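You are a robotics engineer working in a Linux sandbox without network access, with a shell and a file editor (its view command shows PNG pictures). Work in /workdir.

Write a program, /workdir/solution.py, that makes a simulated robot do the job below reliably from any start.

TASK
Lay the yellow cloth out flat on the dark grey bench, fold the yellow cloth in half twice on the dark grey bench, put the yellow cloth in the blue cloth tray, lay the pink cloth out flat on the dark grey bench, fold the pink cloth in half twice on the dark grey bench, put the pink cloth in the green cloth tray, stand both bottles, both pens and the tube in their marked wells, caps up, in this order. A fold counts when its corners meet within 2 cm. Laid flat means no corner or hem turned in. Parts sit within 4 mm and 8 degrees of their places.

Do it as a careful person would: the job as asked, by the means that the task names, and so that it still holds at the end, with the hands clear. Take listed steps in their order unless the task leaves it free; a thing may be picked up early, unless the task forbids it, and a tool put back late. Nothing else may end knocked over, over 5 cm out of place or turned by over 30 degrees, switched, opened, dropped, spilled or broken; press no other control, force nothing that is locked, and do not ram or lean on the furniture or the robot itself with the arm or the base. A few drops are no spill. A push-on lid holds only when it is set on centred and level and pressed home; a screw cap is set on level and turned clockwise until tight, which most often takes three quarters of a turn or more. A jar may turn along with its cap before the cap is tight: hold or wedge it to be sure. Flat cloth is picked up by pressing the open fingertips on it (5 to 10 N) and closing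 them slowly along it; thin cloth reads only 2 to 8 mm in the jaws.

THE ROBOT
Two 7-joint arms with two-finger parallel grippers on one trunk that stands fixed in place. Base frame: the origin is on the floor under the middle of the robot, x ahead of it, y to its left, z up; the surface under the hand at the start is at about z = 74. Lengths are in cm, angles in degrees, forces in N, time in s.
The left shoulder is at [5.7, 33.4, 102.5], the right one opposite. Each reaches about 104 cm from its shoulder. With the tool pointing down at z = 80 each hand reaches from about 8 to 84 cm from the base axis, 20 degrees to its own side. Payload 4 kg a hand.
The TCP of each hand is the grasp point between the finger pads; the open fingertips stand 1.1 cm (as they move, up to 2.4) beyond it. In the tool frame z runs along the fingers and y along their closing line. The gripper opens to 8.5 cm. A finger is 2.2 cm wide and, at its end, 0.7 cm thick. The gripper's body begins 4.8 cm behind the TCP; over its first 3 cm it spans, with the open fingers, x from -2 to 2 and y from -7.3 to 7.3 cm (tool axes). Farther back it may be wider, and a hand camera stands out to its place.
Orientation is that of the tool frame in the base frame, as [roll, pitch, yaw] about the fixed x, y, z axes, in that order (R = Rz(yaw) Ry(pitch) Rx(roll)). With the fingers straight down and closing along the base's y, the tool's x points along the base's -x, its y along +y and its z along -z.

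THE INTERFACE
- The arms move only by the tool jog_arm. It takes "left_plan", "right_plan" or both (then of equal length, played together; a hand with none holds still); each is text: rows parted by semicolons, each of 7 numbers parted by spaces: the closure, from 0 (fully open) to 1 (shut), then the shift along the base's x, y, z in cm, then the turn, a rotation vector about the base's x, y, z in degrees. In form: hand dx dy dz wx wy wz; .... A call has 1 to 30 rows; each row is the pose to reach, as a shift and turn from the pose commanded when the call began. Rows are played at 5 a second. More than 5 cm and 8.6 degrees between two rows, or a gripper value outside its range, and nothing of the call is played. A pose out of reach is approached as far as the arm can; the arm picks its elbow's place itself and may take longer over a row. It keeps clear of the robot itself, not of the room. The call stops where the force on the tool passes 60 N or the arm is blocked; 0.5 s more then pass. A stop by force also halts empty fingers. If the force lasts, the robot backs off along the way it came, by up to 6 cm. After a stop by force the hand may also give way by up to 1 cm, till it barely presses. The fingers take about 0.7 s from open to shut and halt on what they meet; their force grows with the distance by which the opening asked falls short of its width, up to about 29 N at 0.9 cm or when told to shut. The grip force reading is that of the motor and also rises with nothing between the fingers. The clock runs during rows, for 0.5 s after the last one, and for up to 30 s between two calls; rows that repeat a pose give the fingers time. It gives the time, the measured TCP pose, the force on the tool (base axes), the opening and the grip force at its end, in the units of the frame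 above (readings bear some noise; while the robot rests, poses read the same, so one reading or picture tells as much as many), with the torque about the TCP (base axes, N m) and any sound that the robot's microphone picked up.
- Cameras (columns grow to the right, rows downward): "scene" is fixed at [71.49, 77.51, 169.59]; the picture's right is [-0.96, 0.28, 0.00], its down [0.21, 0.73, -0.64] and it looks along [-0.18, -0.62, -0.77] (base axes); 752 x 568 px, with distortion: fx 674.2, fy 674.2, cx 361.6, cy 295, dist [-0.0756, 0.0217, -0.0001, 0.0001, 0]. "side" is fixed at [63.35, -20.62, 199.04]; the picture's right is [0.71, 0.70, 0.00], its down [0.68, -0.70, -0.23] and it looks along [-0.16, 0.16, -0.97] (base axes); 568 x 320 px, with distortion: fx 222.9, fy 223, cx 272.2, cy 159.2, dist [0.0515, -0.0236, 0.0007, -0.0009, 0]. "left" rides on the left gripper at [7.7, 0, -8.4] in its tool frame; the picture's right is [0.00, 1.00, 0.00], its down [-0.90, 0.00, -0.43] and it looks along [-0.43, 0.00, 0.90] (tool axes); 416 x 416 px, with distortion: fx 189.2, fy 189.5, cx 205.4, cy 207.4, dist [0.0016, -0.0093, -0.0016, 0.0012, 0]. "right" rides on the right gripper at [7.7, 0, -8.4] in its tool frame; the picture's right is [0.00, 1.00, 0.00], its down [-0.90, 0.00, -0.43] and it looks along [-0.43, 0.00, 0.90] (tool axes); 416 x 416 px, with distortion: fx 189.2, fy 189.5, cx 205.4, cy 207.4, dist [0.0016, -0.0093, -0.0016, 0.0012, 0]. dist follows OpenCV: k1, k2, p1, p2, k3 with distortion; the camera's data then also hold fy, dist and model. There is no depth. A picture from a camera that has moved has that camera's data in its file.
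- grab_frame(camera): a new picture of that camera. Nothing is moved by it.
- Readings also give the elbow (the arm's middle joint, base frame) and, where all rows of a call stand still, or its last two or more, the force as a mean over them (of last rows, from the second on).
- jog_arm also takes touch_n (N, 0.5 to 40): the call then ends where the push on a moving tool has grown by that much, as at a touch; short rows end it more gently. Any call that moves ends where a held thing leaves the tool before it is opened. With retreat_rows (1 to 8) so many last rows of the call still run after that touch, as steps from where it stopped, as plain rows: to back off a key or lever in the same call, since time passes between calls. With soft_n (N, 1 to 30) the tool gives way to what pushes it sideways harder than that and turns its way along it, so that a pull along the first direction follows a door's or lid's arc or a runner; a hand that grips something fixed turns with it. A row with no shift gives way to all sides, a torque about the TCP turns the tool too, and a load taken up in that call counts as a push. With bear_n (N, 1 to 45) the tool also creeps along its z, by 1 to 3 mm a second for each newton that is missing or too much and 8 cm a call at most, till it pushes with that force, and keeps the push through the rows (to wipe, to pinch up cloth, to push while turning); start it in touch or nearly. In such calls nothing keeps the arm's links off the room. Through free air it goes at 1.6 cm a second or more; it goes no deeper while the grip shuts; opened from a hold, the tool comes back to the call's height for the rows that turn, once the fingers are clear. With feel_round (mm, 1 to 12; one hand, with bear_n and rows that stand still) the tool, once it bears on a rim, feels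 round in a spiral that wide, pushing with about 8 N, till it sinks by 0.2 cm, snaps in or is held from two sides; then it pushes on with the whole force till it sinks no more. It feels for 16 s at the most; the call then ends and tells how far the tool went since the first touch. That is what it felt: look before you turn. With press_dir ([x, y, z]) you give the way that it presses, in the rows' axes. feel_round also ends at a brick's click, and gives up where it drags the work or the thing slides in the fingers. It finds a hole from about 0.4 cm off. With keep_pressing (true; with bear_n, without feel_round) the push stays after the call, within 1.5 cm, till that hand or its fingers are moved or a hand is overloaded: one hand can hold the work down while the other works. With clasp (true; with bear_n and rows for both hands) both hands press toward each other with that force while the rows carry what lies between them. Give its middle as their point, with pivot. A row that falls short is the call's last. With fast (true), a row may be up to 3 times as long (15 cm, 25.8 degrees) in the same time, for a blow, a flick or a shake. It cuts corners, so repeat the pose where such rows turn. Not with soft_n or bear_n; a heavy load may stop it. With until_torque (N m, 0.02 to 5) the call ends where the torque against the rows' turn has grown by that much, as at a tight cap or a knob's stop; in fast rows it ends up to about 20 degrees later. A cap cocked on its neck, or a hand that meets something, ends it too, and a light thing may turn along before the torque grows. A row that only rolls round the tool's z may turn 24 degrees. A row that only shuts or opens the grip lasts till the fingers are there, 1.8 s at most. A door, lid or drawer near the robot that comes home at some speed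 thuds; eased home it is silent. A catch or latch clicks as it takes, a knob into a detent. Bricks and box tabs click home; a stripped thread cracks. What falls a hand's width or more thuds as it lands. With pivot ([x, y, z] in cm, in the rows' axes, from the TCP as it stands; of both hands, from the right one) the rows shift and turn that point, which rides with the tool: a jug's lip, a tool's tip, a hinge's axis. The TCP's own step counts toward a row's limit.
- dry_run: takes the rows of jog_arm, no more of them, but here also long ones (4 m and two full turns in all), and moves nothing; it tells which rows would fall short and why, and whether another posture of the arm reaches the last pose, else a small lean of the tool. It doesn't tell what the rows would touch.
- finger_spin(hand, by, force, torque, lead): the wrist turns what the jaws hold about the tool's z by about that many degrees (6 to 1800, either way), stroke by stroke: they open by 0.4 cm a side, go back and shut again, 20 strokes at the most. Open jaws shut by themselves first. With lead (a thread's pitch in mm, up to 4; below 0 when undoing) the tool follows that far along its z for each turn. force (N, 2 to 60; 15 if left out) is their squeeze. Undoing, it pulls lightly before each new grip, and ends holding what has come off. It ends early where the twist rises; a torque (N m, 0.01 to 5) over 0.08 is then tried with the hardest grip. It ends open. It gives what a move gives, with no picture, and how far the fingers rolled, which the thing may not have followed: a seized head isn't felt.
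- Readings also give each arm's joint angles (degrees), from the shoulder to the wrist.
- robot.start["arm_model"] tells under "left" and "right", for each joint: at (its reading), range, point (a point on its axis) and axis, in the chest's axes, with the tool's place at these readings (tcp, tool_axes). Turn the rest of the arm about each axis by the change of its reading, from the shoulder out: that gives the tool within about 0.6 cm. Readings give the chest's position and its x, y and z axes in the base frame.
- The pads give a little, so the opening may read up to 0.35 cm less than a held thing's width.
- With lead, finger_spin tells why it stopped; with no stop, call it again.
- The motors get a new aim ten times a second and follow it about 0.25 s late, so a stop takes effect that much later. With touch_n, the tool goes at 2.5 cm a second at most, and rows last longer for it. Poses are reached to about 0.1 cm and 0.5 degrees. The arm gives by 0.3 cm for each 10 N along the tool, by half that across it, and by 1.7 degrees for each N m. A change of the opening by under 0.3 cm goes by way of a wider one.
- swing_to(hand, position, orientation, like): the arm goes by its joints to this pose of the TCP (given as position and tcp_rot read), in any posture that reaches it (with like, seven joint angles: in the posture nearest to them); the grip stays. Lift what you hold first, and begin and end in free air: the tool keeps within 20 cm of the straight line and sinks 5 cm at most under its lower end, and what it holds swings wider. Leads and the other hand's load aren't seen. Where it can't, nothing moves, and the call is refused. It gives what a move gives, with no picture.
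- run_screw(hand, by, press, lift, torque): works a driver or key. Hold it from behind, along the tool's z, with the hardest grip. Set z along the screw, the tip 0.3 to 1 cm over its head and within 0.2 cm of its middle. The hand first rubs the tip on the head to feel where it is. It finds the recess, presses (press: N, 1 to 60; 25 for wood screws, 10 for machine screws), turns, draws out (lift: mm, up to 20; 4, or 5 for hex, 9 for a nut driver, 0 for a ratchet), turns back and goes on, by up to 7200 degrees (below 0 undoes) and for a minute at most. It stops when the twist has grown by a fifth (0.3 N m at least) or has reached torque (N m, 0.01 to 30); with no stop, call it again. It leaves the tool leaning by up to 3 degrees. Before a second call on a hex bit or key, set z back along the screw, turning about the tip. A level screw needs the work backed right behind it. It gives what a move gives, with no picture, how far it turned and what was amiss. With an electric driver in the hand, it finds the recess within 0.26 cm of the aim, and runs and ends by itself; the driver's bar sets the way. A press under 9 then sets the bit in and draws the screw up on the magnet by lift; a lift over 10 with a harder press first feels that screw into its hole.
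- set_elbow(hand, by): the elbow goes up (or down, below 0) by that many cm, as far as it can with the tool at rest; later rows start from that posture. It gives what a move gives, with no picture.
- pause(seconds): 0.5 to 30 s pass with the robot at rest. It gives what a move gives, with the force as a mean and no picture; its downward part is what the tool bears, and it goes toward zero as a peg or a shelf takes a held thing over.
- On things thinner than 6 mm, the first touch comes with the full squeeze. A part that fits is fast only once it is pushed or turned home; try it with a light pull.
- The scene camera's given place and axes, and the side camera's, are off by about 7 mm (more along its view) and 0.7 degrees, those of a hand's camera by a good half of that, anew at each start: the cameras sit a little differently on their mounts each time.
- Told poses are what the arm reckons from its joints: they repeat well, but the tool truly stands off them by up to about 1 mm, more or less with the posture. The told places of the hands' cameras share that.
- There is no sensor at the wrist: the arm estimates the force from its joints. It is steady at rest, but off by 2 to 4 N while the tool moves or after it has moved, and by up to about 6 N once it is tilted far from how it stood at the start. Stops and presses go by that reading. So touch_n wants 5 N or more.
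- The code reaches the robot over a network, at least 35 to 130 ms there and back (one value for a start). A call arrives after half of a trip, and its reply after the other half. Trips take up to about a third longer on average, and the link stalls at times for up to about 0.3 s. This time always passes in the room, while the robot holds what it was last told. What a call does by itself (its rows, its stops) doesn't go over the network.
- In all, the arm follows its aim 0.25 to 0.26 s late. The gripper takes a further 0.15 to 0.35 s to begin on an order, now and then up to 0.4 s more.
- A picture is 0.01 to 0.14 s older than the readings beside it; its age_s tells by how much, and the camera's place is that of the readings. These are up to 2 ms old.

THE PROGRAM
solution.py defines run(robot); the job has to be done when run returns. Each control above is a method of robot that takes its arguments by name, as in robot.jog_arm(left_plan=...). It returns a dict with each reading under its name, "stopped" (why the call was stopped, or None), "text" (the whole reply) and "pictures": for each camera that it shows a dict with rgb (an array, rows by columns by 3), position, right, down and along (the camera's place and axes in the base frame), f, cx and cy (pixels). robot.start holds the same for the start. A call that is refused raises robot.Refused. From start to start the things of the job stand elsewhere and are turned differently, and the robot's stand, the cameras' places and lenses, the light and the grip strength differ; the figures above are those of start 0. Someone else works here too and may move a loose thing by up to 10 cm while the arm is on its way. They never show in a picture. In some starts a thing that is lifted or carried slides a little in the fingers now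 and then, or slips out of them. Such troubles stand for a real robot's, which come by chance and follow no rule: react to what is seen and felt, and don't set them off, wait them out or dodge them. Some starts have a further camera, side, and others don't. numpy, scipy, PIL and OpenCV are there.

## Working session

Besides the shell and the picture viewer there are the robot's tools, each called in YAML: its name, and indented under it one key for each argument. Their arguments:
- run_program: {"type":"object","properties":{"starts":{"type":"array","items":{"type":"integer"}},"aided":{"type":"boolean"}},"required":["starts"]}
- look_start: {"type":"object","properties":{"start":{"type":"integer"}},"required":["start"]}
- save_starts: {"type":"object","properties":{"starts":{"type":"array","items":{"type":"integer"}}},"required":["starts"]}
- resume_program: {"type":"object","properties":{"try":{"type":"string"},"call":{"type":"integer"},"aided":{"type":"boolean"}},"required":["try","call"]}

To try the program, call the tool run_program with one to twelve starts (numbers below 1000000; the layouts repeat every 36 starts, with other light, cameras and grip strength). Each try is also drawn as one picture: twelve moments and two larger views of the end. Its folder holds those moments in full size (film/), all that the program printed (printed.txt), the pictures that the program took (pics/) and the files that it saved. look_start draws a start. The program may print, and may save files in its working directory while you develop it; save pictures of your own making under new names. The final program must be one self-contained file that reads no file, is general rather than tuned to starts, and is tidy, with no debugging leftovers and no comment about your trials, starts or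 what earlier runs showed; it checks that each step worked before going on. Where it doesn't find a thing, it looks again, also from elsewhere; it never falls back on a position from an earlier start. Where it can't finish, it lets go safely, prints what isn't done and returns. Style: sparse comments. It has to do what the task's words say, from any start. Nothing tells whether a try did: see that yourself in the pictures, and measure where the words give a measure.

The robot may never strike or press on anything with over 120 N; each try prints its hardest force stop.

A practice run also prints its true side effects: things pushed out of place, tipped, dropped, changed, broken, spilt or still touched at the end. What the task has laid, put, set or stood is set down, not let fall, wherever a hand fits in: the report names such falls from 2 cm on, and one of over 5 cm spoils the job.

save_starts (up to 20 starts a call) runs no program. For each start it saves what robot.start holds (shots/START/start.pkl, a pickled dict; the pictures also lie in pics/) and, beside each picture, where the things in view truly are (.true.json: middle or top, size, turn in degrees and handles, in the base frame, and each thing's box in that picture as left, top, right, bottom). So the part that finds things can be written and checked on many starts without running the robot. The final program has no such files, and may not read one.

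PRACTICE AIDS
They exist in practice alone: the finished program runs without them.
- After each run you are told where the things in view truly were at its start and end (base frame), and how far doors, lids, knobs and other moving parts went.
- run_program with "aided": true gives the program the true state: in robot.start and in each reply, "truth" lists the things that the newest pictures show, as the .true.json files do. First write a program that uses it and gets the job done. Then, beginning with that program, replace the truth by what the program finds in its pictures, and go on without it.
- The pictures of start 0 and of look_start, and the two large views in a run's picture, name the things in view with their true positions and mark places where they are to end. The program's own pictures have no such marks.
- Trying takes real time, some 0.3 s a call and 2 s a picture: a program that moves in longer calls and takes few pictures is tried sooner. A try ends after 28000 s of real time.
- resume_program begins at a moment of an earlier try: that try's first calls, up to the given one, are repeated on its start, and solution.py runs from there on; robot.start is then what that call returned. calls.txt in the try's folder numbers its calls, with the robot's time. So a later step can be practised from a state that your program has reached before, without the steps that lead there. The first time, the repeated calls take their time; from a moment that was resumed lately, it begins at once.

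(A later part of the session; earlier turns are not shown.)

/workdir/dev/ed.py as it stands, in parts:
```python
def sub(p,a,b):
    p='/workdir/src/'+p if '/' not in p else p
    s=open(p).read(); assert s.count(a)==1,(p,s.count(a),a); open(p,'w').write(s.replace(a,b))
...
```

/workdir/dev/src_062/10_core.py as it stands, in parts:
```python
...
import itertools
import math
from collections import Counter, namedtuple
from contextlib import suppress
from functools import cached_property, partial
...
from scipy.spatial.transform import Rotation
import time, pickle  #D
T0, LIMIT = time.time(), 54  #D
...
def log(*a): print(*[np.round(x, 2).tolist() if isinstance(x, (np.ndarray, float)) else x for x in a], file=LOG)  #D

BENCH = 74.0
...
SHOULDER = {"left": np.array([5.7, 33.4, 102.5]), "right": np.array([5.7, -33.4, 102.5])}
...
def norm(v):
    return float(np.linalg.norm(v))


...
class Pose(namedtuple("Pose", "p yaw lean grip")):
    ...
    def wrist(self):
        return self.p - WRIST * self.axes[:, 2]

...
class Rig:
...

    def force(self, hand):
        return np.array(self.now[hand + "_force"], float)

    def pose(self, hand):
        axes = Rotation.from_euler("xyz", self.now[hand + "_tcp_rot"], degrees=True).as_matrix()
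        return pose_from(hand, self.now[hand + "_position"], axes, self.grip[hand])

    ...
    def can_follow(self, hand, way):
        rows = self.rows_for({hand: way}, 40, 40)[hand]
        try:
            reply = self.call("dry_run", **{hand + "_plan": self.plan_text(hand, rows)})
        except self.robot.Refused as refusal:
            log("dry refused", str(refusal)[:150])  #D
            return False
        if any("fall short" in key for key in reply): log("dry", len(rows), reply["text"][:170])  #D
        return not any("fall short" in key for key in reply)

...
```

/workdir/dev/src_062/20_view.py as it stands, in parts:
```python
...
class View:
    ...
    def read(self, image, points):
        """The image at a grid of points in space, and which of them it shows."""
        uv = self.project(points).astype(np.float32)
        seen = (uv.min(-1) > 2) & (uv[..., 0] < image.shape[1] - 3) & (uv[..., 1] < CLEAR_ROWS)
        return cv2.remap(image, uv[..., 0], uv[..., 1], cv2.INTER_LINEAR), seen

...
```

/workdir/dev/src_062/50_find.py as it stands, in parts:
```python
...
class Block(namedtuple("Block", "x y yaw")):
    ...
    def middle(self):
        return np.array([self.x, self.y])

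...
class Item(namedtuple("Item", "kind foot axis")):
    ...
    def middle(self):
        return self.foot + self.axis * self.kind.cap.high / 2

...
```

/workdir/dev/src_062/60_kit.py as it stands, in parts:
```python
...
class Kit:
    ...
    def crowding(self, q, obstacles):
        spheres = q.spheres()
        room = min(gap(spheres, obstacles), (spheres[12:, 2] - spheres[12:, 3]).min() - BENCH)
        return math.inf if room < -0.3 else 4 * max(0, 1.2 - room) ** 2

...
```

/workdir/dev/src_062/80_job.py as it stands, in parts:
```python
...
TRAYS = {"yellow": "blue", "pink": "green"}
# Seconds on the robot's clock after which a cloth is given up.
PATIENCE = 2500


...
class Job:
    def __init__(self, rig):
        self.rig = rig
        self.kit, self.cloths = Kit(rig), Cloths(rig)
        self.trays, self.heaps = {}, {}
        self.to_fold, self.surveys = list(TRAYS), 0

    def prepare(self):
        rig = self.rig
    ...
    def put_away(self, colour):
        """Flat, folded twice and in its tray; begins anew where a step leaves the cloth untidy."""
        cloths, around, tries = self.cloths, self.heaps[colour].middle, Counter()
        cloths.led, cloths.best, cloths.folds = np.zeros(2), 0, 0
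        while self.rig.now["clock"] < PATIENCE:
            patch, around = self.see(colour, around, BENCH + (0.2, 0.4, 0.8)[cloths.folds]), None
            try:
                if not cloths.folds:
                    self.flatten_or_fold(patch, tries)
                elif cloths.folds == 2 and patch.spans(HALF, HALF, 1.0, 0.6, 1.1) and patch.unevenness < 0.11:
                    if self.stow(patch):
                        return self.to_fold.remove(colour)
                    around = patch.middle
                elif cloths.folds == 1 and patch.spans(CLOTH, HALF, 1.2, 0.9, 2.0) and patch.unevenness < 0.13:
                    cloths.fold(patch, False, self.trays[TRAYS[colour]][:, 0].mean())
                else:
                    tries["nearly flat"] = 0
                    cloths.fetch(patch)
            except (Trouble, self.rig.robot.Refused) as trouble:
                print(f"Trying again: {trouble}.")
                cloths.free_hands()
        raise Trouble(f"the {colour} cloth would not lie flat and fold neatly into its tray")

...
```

```bash
cd /workdir && cat src/60_kit.py
```

```text
# ---------------------------------------------------------------- the kit

KIT_YAWS = range(-15, 286, 15)
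PROBES = [(0, 0), (0.3, 0), (-0.3, 0), (0, 0.25), (0, -0.25), (0.6, 0), (-0.6, 0), (0.9, 0), (-0.9, 0)]
Grip = namedtuple("Grip", "height yaw tilt end_yaw end_tilt")


def grip_pose(item, grip):
    """The open hand round the thing; it leans only about its closing line, so that the pads lie along the thing."""
    width = 2 * item.kind.body.radius
    if item.standing:
        q = pose(np.zeros(3), grip.yaw, grip.tilt * heading(grip.yaw))
        q = q.but(p=item.foot + grip.height * UP - q.axes[:, 2])
    else:
        yaw = wrap(bearing(item.axis), grip.yaw, 180)
        q = touching((item.foot + grip.height * item.axis)[:2], yaw, grip.tilt * heading(yaw), width, BENCH + max(0.15, width / 2 - 1.2))
    return q.but(grip=closure(width + 2.4))


def end_pose(item, grip, foot):
    """The hand with the thing's foot at its new place."""
    start = grip_pose(item, grip)
    yaw = start.yaw + grip.end_yaw - grip.yaw if grip.end_tilt == grip.tilt and not item.standing else grip.end_yaw
    q = pose(np.zeros(3), yaw, grip.end_tilt * heading(yaw), closure(2 * item.kind.body.radius + 1.2))
    return q.but(p=foot - q.axes @ start.axes.T @ (item.foot - start.p))


class Kit:
    """The bottles, the pens and the tube, all handled by the left hand."""

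    hand = "left"

    def __init__(self, rig):
        self.rig = rig
        self.block, self.measured = None, False
        self.items, self.placed = {}, []
        self.taken, self.blocked = None, []

    @property
    def empty(self):
        return [kind for kind in KIT if kind not in self.placed]

    def in_well(self, kind):
        return Item(kind, at(self.block.place(kind.well), WELL_FLOOR), UP)

    def obstacles(self, but=None):
        things = [self.in_well(kind) if kind in self.placed else self.items.get(kind) for kind in KIT if kind is not but]
        return np.concatenate([thing.spheres() for thing in [self.block, *things] if thing] + [np.zeros((0, 4))])

    def raised(self, q, load=0.0):
        """The pose, high enough for the hand and a load that hangs so far below it to pass over the kit."""
        top = max([BENCH + 9.5] + [WELL_FLOOR + kind.cap.high for kind in self.placed])
        under = max(load, (q.p[2] - q.spheres()[:, 2] + q.spheres()[:, 3]).max())
        return q.but(p=at(q.p, max(q.p[2], top + 1.5 + under)))

    def way_to(self, q, load=0.0):
        here = self.rig.pose(self.hand)
        ends = [self.raised(here, load), self.raised(q, load)]
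        return [reaching(self.hand, end.but(p=at(end.p, max(e.p[2] for e in ends)))) for end in ends] + [q]

    def go(self, q, load=0.0):
        way = self.way_to(q, load)
        if self.rig.move({self.hand: way}) and not (load and self.rig.width(self.hand) < 0.5):
            self.rig.travel({self.hand: way[1]})
            self.rig.travel({self.hand: q})

    # ---- looking

    def view_of(self, xy, yaw, height):
        """A picture from about straight above a place."""
        self.go(reaching(self.hand, pose(at(xy + 7.7 * heading(yaw), BENCH + height), yaw)))
        return self.rig.look(self.hand)

    def view_across(self, xy, yaw, height):
        """A picture that shows the side of a thing that stands there."""
        return self.view_of(xy - 9 * heading(yaw), yaw, height)

    def search(self, find, last=None):
        """Looks from place after place, first round where it last was, till find gives something for the views."""
        places = [(46, 22, 170), (46, 40, 120), (66, 36, 200), (66, 16, 150), (34, 30, 200), (44, 2, 120)]
        views = []
        for x, y, yaw in ([] if last is None else [(*last[:2] - 7 * heading(150), 150)]) + places:
            views.append(self.view_of(np.array([x, y]), yaw, 30))
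            found = find(views)
            if found:
                return found
        return None

    def locate(self, kind, views=(), last=None):
        item = find_item(kind, views, self.block) or self.search(lambda views: find_item(kind, views, self.block), last)
        if not item:
            raise Trouble(f"the {kind.name} was not found")
        self.items[kind] = item

    def locate_all(self, views):
        self.block = find_block(views, self.empty) or self.search(lambda views: find_block(views, self.empty))
        if not self.block:
            raise Trouble("the kit block was not found")
        for kind in KIT:
            self.locate(kind, views)

    def measure(self):
        """Finds the block's exact place; the first time from two sides, which also trues the camera."""
        rig, hand = self.rig, self.hand
        for attempt in range(3):
            near = float(np.clip(rig.pose(hand).yaw, 110, 230)) if attempt == 0 else 100 + 50 * attempt
            views = [self.view_of(self.block.middle, yaw, 20 + 6 * attempt) for yaw in ([near] if self.measured else [75, 250])]
            for rough in (self.block, None):
                rough = rough or find_block(views, self.empty)
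                block, mount = fit_block(views, rough, self.empty, rig.mount[hand], not self.measured) if rough else (None, None)
                if block:
                    self.block, rig.mount[hand], self.measured = block, mount, True
                    log("TRUE block", rig.thing("kit block") and [rig.thing("kit block")[k] for k in ("centre", "yaw")])  #D
                    return views
        raise Trouble("the wells were not found")

    # ---- choosing a grip

    def crowding(self, q, obstacles):
        spheres = q.spheres()
        room = min(gap(spheres, obstacles), (spheres[12:, 2] - spheres[12:, 3]).min() - BENCH)
        return math.inf if room < -0.3 else 4 * max(0, 1.2 - room) ** 2

    def grips(self, item, foot, upright):
        """The ways to take the thing and to set it down, cheapest first."""
        obstacles = self.obstacles(but=item.kind)
        if item.standing:
            starts = [(yaw, tilt, tilt) for tilt in range(-40, 41, 10) for yaw in KIT_YAWS]
        else:
            yaws = [yaw for yaw in bearing(item.axis) + np.arange(-360, 541, 180) if KIT_YAWS[0] - 20 < yaw < KIT_YAWS[-1] + 15]
            starts = [(yaw, -side * tilt, side * (90 * upright - tilt)) for yaw in yaws for tilt in (45, 38, 30, 20, 10, 0)
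                      for side in [np.sign(heading(yaw) @ item.axis[:2])]]

        heights = (6.0, 8.5, 11.0) if item.kind.cap.high > 12 else (5.7, 6.8)

        def cost(q):
            if not (in_reach(self.hand, q) and in_reach(self.hand, self.raised(q, 7))):
                return math.inf
            return self.crowding(q, obstacles) + norm(q.lean) / 25 + (abs(q.yaw - 146) / 110) ** 2 + max(0, 34 - norm(q.wrist - SHOULDER[self.hand])) / 6

        found, ends = [], {}
        for height, (yaw, tilt, end_tilt) in itertools.product(heights, starts):
            first = cost(grip_pose(item, Grip(height, yaw, tilt, 0, 0))) + 0.25 * (height - heights[0])
            for end_yaw in (KIT_YAWS if upright else [yaw]) if first < math.inf else ():
                grip, end = Grip(height, yaw, tilt, end_yaw, end_tilt), (height, end_yaw, end_tilt)
                if end not in ends:
                    q = end_pose(item, grip, foot)
                    ends[end] = cost(q) + 10 * sum(norm(q.axes - other.axes) < 0.6 for other in self.blocked)
                found.append((first + ends[end] + abs(end_yaw - yaw) / 150, grip))
        self.costs = sorted(found)[:1]  #D
        return [grip for total, grip in sorted(found) if total < math.inf]

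    def plan(self, item, foot, upright):
        tried = []
        for grip in self.grips(item, foot, upright):
            if all(np.abs(np.subtract(grip, other))[1:].sum() > 25 for other in tried):
                start, end = grip_pose(item, grip), end_pose(item, grip, foot)
                if self.rig.can_follow(self.hand, self.way_to(start) + [self.raised(start, 9), reaching(self.hand, self.raised(end, 9)), end]):
                    log("GRIP", item.kind.name, np.array(grip, float), "tried", len(tried))  #D
                    return grip
                tried.append(grip)
                if len(tried) > 40:
                    break
        raise Trouble(f"the hand has no way to take the {item.kind.name}")

    # ---- moves

    def holds(self, kind):
        return -0.6 < self.rig.width(self.hand) - 2 * kind.body.radius < 0.3

    def release(self, kind):
        rig, hand = self.rig, self.hand
        self.taken = None
        rig.play({hand: [rig.pose(hand).but(grip=closure(2 * kind.body.radius + 1.2))] * 3})
        rig.move({hand: reaching(hand, self.raised(rig.pose(hand)))}, step=3)

    def pick(self, kind, foot, upright):
        """Looks again from just above the thing, grips it and lifts it; gives the grip."""
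        rig, hand, confirmed = self.rig, self.hand, False
        for _ in range(7):
            item = self.items[kind]
            grip = self.plan(item, foot, upright)
            self.go(grip_pose(item, grip).shifted([0, 0, 7]))
            view = rig.look(hand)
            seen, fit = item.refined([view])
            log("LOOK", kind.name, seen.middle, seen.axis, fit, seen.likeness([view]), "TRUE", rig.thing(kind.name) and [rig.thing(kind.name)[k] for k in ("centre", "yaw", "tilt")])  #D
            if fit < LIKELY and confirmed and seen.likeness([view]).mean() > 0.1:  # from straight above, little of a body shows
                seen = item
            elif fit < LIKELY:
                self.locate(kind, last=item.middle)
                confirmed = norm(self.items[kind].foot - item.foot) < 1.5
                continue
            self.items[kind] = seen
            if norm(seen.foot - item.foot) > 0.9:
                continue
            q = grip_pose(seen, grip)
            if not rig.move({hand: [q.shifted([0, 0, 4]), q]}, step=1.2):
                rig.play({hand: [q.but(grip=g) for g in np.linspace(q.grip, 1, 6)[1:]]})
                if self.holds(kind):
                    self.taken = kind, q
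                    rig.move({hand: self.raised(q, 7).but(grip=1.0)}, step=2.5)
                    if self.holds(kind):
                        return grip
            self.release(kind)
            self.locate(kind, last=item.middle)
        raise Trouble(f"the {kind.name} could not be picked up")

    def set_down(self, kind, q):
        """Lowers the thing till it touches the bench and lets go."""
        self.go(q.but(grip=1.0).shifted([0, 0, 3.5]), load=9)
        if self.holds(kind):
            self.rig.move({self.hand: q.but(grip=1.0).shifted([0, 0, -0.1])}, step=0.4, touch_n=7)
        self.release(kind)

    def insert(self, kind, q):
        """Lowers the thing into its well, probing beside the spot while it meets the rim; tells whether it is in."""
        rig, hand = self.rig, self.hand
        rim = BLOCK_TOP - WELL_FLOOR
        q = q.but(grip=1.0)
        self.go(q.shifted([0, 0, rim + 3.5]), load=9)
        rig.call("grab_frame", camera=hand); t = rig.thing(kind.name); log("HOVER", kind.name, "well", self.block.place(kind.well), "expect z", WELL_FLOOR + rim + 3.5 + kind.cap.high / 2, "TRUE", t and [t[k] for k in ("centre", "yaw", "tilt")])  #D
        for ahead, aside in PROBES:
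            if not self.holds(kind):
                return False
            spot = q.p[:2] + ahead * heading(q.yaw) + aside * heading(q.yaw + 90)
            rig.move({hand: [q.but(p=at(spot, z)) for z in (rig.pose(hand).p[2], q.p[2] - 0.3)]}, step=0.35, touch_n=7)
            here = rig.pose(hand)
            log("INSERT", kind.name, (ahead, aside), "height", here.p[2] - q.p[2])  #D
            if here.p[2] - q.p[2] < rim - 0.9:
                return self.holds(kind)
            rig.move({hand: here.but(p=at(here.p, max(here.p[2], q.p[2] + rim) + 0.5))})
            if here.p[2] - q.p[2] > rim + 1.6:
                self.blocked.append(q)
                break
        return False

    # ---- steps

    def move_aside(self, kind, foot):
        for _ in range(3):
            upright = self.items[kind].standing
            grip = self.pick(kind, foot, upright)
            item = self.items[kind]
            self.set_down(kind, end_pose(item, grip, foot))
            there = item._replace(foot=foot).middle
            self.locate(kind, [self.view_across(there[:2], 150, 24)], there)
            if norm((self.items[kind].middle - there)[:2]) < 3:
                return
        raise Trouble(f"the {kind.name} could not be moved aside")

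    def stand(self, kind):
        self.measure()
        self.blocked = []
        for _ in range(6):
            grip = self.pick(kind, self.in_well(kind).foot, True)
            item = self.items[kind]
            if not self.insert(kind, end_pose(item, grip, self.in_well(kind).foot)) and self.holds(kind):
                self.set_down(*self.taken)
                self.measure()
                continue
            self.placed.append(kind)
            self.release(kind)
            if self.stands(kind):
                return
            self.placed.pop()
            self.measure()
            if self.stands(kind):
                return self.placed.append(kind)
            self.locate(kind, last=self.block.middle)
        raise Trouble(f"the {kind.name} would not go into its well")

    def stands(self, kind):
        """Whether the well's dark mouth is filled and the thing's colour shows above it."""
        well, coloured = self.block.place(kind.well), int(kind.body.colour == "white")
        mouth = np.array([[at(well + part * kind.body.radius * heading(a), BLOCK_TOP) for a in range(0, 360, 30)] for part in (0.25, 0.6)])
        for yaw in (150, 90, 230, 30):
            view = self.view_across(well, yaw, 24)
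            light = np.median(view.read(view.hsv[..., 2], mouth)[0])
            fit = self.in_well(kind).likeness([view])
            log("STANDS", kind.name, fit, float(light), "TRUE", self.rig.thing(kind.name) and [self.rig.thing(kind.name)[k] for k in ("centre", "tilt")])  #D
            if light > 0.72 and fit[coloured] > -0.62:
                return True
        return False
```

```bash
cd /workdir && python3 - <<'EOF'
exec(open('dev/ed.py').read())
sub('60_kit.py','''            return self.crowding(q, obstacles) + norm(q.lean) / 25 + (abs(q.yaw - 146) / 110) ** 2 + max(0, 34 - norm(q.wrist - SHOULDER[self.hand])) / 6
''','''            cramped = max(0, 34 - norm(q.wrist - SHOULDER[self.hand])) / 6
            low_beside_bench = q.wrist[2] < BENCH + 20 and q.wrist[1] > self.block.middle[1] + 26
            return self.crowding(q, obstacles) + norm(q.lean) / 25 + (abs(q.yaw - 146) / 110) ** 2 + cramped + 3 * low_beside_bench
''')
EOF
python3 dev/build.py final; grep -n "missed" dev/mock_miss.py | cut -c1-400
(timeout 30 python3 -u dev/mock.py 26 > /tmp/m1.txt 2>&1 &) ; timeout 22 python3 -u dev/mock_miss.py 4 2>&1 | head -20; echo; cat /tmp/m1.txt
```

```text
83:                    else: w=.3 if s.stage[H]!=4 or getattr(s,"missed",0)>1 else .2
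89:                        if not s.held[h] and w<.3 and np.ptp(rows[:,0])>.03 and np.abs(rows[:,1:3]).max()<.3 and p[2]<79 and cv2.pointPolygonTest(q.astype(np.float32),tuple(p[:2]),True)>-1: s.held[h]=c; s.missed=getattr(s,"missed",0)+(s.stage[c]==4)*.5; w=.3 if s.stage[c]!=4 or s.missed>1 else .2; s.hands=sum(map(bool,s.held.values()))
  cloth pink stage 0 [82.5 -5.1]
  cloth pink stage 0 [82.5 -5.1]
  cloth yellow stage 1 [49.8 -1.3]
  cloth yellow stage 2 [50.8 -2.1]
  cloth yellow stage 3 [48.  -2.1]
  cloth yellow stage 4 [48.  -1.1]
  cloth yellow stage 5 [48.  24.3]
  cloth yellow stage 6 [48.   4.9]
  cloth yellow stage 7 [48.   4.9]
  cloth yellow stage 8 [48.   4.9]
  cloth yellow stage 9 [48.   4.9]
  cloth yellow stage 10 [48.   4.9]
  cloth yellow stage 10 [41.5 11.4]
  cloth yellow stage 11 [48.   4.9]
  cloth yellow stage 12 [48.   4.9]

  released alcohol bottle [39.51 16.08 73.9 ] [-0.  0.  1.]
  cloth pink stage 0 [ 79.  -10.1]
  cloth pink stage 0 [ 79.  -10.1]
  cloth yellow stage 1 [49.8 -6.3]
  cloth yellow stage 2 [50.8 -7.1]
  cloth yellow stage 3 [48.  -7.1]
  cloth yellow stage 4 [48.  -6.1]
  cloth yellow stage 5 [48.  -4.7]
  cloth yellow stage 5 [ 59.2 -33.5]
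  cloth pink stage 1 [49.8 -6.3]
  cloth pink stage 2 [50.8 -7.1]
  cloth pink stage 3 [48.  -7.1]
  cloth pink stage 4 [48.  -6.1]
  cloth pink stage 5 [48.  -4.7]
```

```bash
cd /workdir && for s in 134 135; do awk '/^#/{t=$4; r+=$3} /^DONE/{print $0, t, r}' runs/062_start$s/log.txt; done
python3 - <<'EOF'
exec(open('dev/ed.py').read())
sub('80_job.py','''# Seconds on the robot's clock after which a cloth is given up.
PATIENCE = 2500
''','''# Seconds after which a cloth is given up: on the robot's clock, and in real time.
PATIENCE, REAL_PATIENCE = 6000, 7500
''')
sub('80_job.py','''        self.to_fold, self.surveys = list(TRAYS), 0
''','''        self.to_fold, self.surveys = list(TRAYS), 0
        self.begun = time.time()
''')
sub('80_job.py','''        while self.rig.now["clock"] < PATIENCE:
''','''        while self.rig.now["clock"] < PATIENCE and time.time() - self.begun < REAL_PATIENCE:
''')
sub('10_core.py','''import math
from collections''','''import math
import time
from collections''')
sub('10_core.py','import time, pickle  #D','import pickle  #D')
EOF
python3 dev/build.py final; cp -r src dev/src_063; cp solution.py dev/solution_063.py
cat > dev/names.py <<'EOF'
import ast,builtins,symtable,re
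src=open('/workdir/solution.py').read(); top=symtable.symtable(src,'s','exec')
G={s.get_name() for s in top.get_symbols() if s.is_assigned() or s.is_imported() or s.is_namespace()}
def walk(t):
    for s in t.get_symbols():
        if s.is_referenced() and s.is_global() and s.get_name() not in G and not hasattr(builtins,s.get_name()): print('UNDEFINED',t.get_name(),s.get_name())
        if t.get_type()=='function' and s.is_local() and not s.is_referenced() and s.get_name()!='_' and not any(s.get_name() in [x.get_name() for x in c.get_symbols()] for c in t.get_children()): print('unused local',t.get_name(),s.get_name())
    for c in t.get_children(): walk(c)
walk(top)
tree=ast.parse(src)
names=G|{n.name for n in ast.walk(tree) if isinstance(n,ast.FunctionDef)}
for n in sorted(names):
    if len(re.findall(r'\b'+n+r'\b',src))<2 and n not in('run',) and not n.startswith('__'): print('unused',n)
st={n.attr for n in ast.walk(tree) if isinstance(n,ast.Attribute) and isinstance(n.ctx,ast.Store)}
ld={n.attr for n in ast.walk(tree) if isinstance(n,ast.Attribute) and isinstance(n.ctx,ast.Load)}
print('stored only',st-ld)
own={n.attr for n in ast.walk(tree) if isinstance(n,ast.Attribute) and isinstance(n.value,ast.Name) and n.value.id in('self','rig','cloths','kit','patch','view')}
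print('unknown attrs',own-st-names)
EOF
python3 dev/names.py; timeout 40 python3 -u dev/mock.py 9 | tail -4
```

```text
DONE freeing the bench t=106.9 265
DONE the yellow cloth t=407.9 1049
DONE the pink cloth t=706.5 1809
DONE the alcohol bottle t=741.6 1843
DONE the cleaner bottle t=763.7 1865
DONE the flux pen t=790.2 1892
DONE the oil pen t=850.2 1957
DONE the swab tube t=875.4 1984
DONE freeing the bench t=80.7 140
DONE the yellow cloth t=294.9 736
DONE the pink cloth t=567.2 1472
DONE the alcohol bottle t=599.9 1499
DONE the cleaner bottle t=624.3 1520
DONE the flux pen t=652.8 1550
DONE the oil pen t=686.0 1588
DONE the swab tube t=708.9 1614
unused local genexpr .0
unused local genexpr .0
unused local genexpr .0
unused local genexpr .0
unused local play first
unused local genexpr .0
unused local rows_for self
unused local rows_for i
unused local can_follow refusal
unused local genexpr .0
unused local move hold
unused local withdraw done
unused local route top
unused local genexpr .0
unused local genexpr i
unused local genexpr .0
unused local genexpr .0
unused local at_fingertips self
unused local at_fingertips colour
unused local blend z
unused local genexpr .0
unused local genexpr .0
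unused local genexpr .0
unused local genexpr .0
unused local genexpr .0
unused local genexpr .0
unused local genexpr .0
unused local genexpr .0
unused local genexpr .0
unused local genexpr .0
unused local turned middle
unused local turned own
unused local turned spin
unused local observe middle
unused local observe yaws
unused local crowded colour
unused local genexpr .0
unused local genexpr .0
unused local genexpr .0
unused local pair_plan self
unused local genexpr .0
unused local genexpr .0
unused local fold_spot over
unused local genexpr .0
unused local runway tips
unused local runway offsets
unused local genexpr .0
unused local genexpr i
unused local genexpr .0
unused local shut rows
unused local genexpr .0
unused local pluck height
unused local take spots
unused local genexpr .0
unused local genexpr .0
unused local genexpr .0
unused local let_go slope
unused local spread opened
unused local spread widths
unused local draw steps
unused local slide shift
unused local release off
unused local release back
unused local lay room
unused local genexpr .0
unused local genexpr .0
unused local to_middle d
unused local genexpr .0
unused local fetch ring
unused local turn_out first
unused local genexpr .0
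unused local unfold q
unused local genexpr .0
unused local find_tray colour
unused local likeness ring
unused local likeness sunk
unused local find_item kind
unused local find_item block
unused local genexpr .0
unused local empty self
unused local obstacles but
unused local genexpr .0
unused local crowding self
unused local genexpr .0
unused local genexpr .0
unused local insert spot
unused local stands part
unused local survey x
unused local survey y
unused local survey yaw
unused local survey lean
unused local genexpr .0
unused local genexpr .0
unused local genexpr .0
unused local genexpr .0
unused force
stored only set()
unknown attrs {'lean', 'kind', 'y', 'foot', 'yaw', 'axis', 'p', 'x', '_replace'}
  released flux pen [68.12 31.2  74.07] [0. 0. 1.]
  released oil pen [69.83 36.75 74.17] [-0. -0.  1.]
  released swab tube [65.72 40.87 74.1 ] [-0. -0.  1.]
done clock 543 real 24
```

```bash
cd /workdir && python3 - <<'EOF'
exec(open('dev/ed.py').read())
sub('10_core.py','''    def force(self, hand):
        return np.array(self.now[hand + "_force"], float)
''','''    def force(self, hand):  #D
        return np.array(self.now[hand + "_force"], float)  #D
  #D
''')
sub('10_core.py','''  #D

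    def pose(self, hand):''','''  #D
    def pose(self, hand):''')
sub('10_core.py','''        except self.robot.Refused as refusal:
            log("dry refused", str(refusal)[:150])  #D
''','''        except self.robot.Refused:
''')
EOF
python3 dev/build.py final; rm -r dev/src_063; cp -r src dev/src_063; cp solution.py dev/solution_063.py; python3 dev/names.py | grep -v 'unused local'; sed -n '/^class Rig/,/def plan_text/p' solution.py; grep -n '#' solution.py
```

```text
stored only set()
unknown attrs {'foot', '_replace', 'x', 'y', 'p', 'yaw', 'kind', 'lean', 'axis'}
class Rig:
    """The two arms and their cameras."""

    def __init__(self, robot):
        self.robot = robot
        self.now = dict(robot.start)
        self.grip = {h: closure(self.width(h)) for h in HANDS}
        self.mount = {h: np.zeros(6) for h in HANDS}
        self.grey = dict.fromkeys(HANDS)

    def width(self, hand):
        return self.now[hand + "_gripper_width"]

    def pose(self, hand):
        axes = Rotation.from_euler("xyz", self.now[hand + "_tcp_rot"], degrees=True).as_matrix()
        return pose_from(hand, self.now[hand + "_position"], axes, self.grip[hand])

    def call(self, control, **arguments):
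        reply = getattr(self.robot, control)(**arguments)
        self.now.update(reply)
        return reply

    def look(self, hand):
        picture = self.call("grab_frame", camera=hand)["pictures"][hand]
        return View(picture, hand, self.mount[hand], self.grey[hand])

    def plan_text(self, hand, poses):
62:# ---------------------------------------------------------------- motion
295:# ---------------------------------------------------------------- pictures
300:# Hue range and least saturation, once the bench is made neutral grey.
467:# ---------------------------------------------------------------- cloth outlines
542:        for k, xy in enumerate(self.quad if self.dent < 0.9 else ()):  # a tip that is turned in hides its corner
615:# ---------------------------------------------------------------- cloth handling
617:# Openings of the jaws: for an exact ridge in flat cloth, and for any grip.
626:# The fingertips' way (along, above the bench) as they lay down two hanging halves, whose hems must brush the bench first.
746:    # ---- choosing grips
889:    # ---- moves
1068:        # The lower edge meets the bench at a low angle, so that it trails and is not turned under.
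1109:    # ---- steps
1252:# ---------------------------------------------------------------- finding the trays and the kit
1257:# Wells are given along the block's long and short side; each has a label in its thing's colour.
1394:                if part.colour == "white" and self.standing:  # upright white is as grey as the bench
1443:# ---------------------------------------------------------------- the kit
1509:    # ---- looking
1558:    # ---- choosing a grip
1607:    # ---- moves
1627:            if fit < LIKELY and confirmed and seen.likeness([view]).mean() > 0.1:  # from straight above, little of a body shows
1675:    # ---- steps
1723:# ---------------------------------------------------------------- the job
1726:# Seconds after which a cloth is given up: on the robot's clock, and in real time.
```

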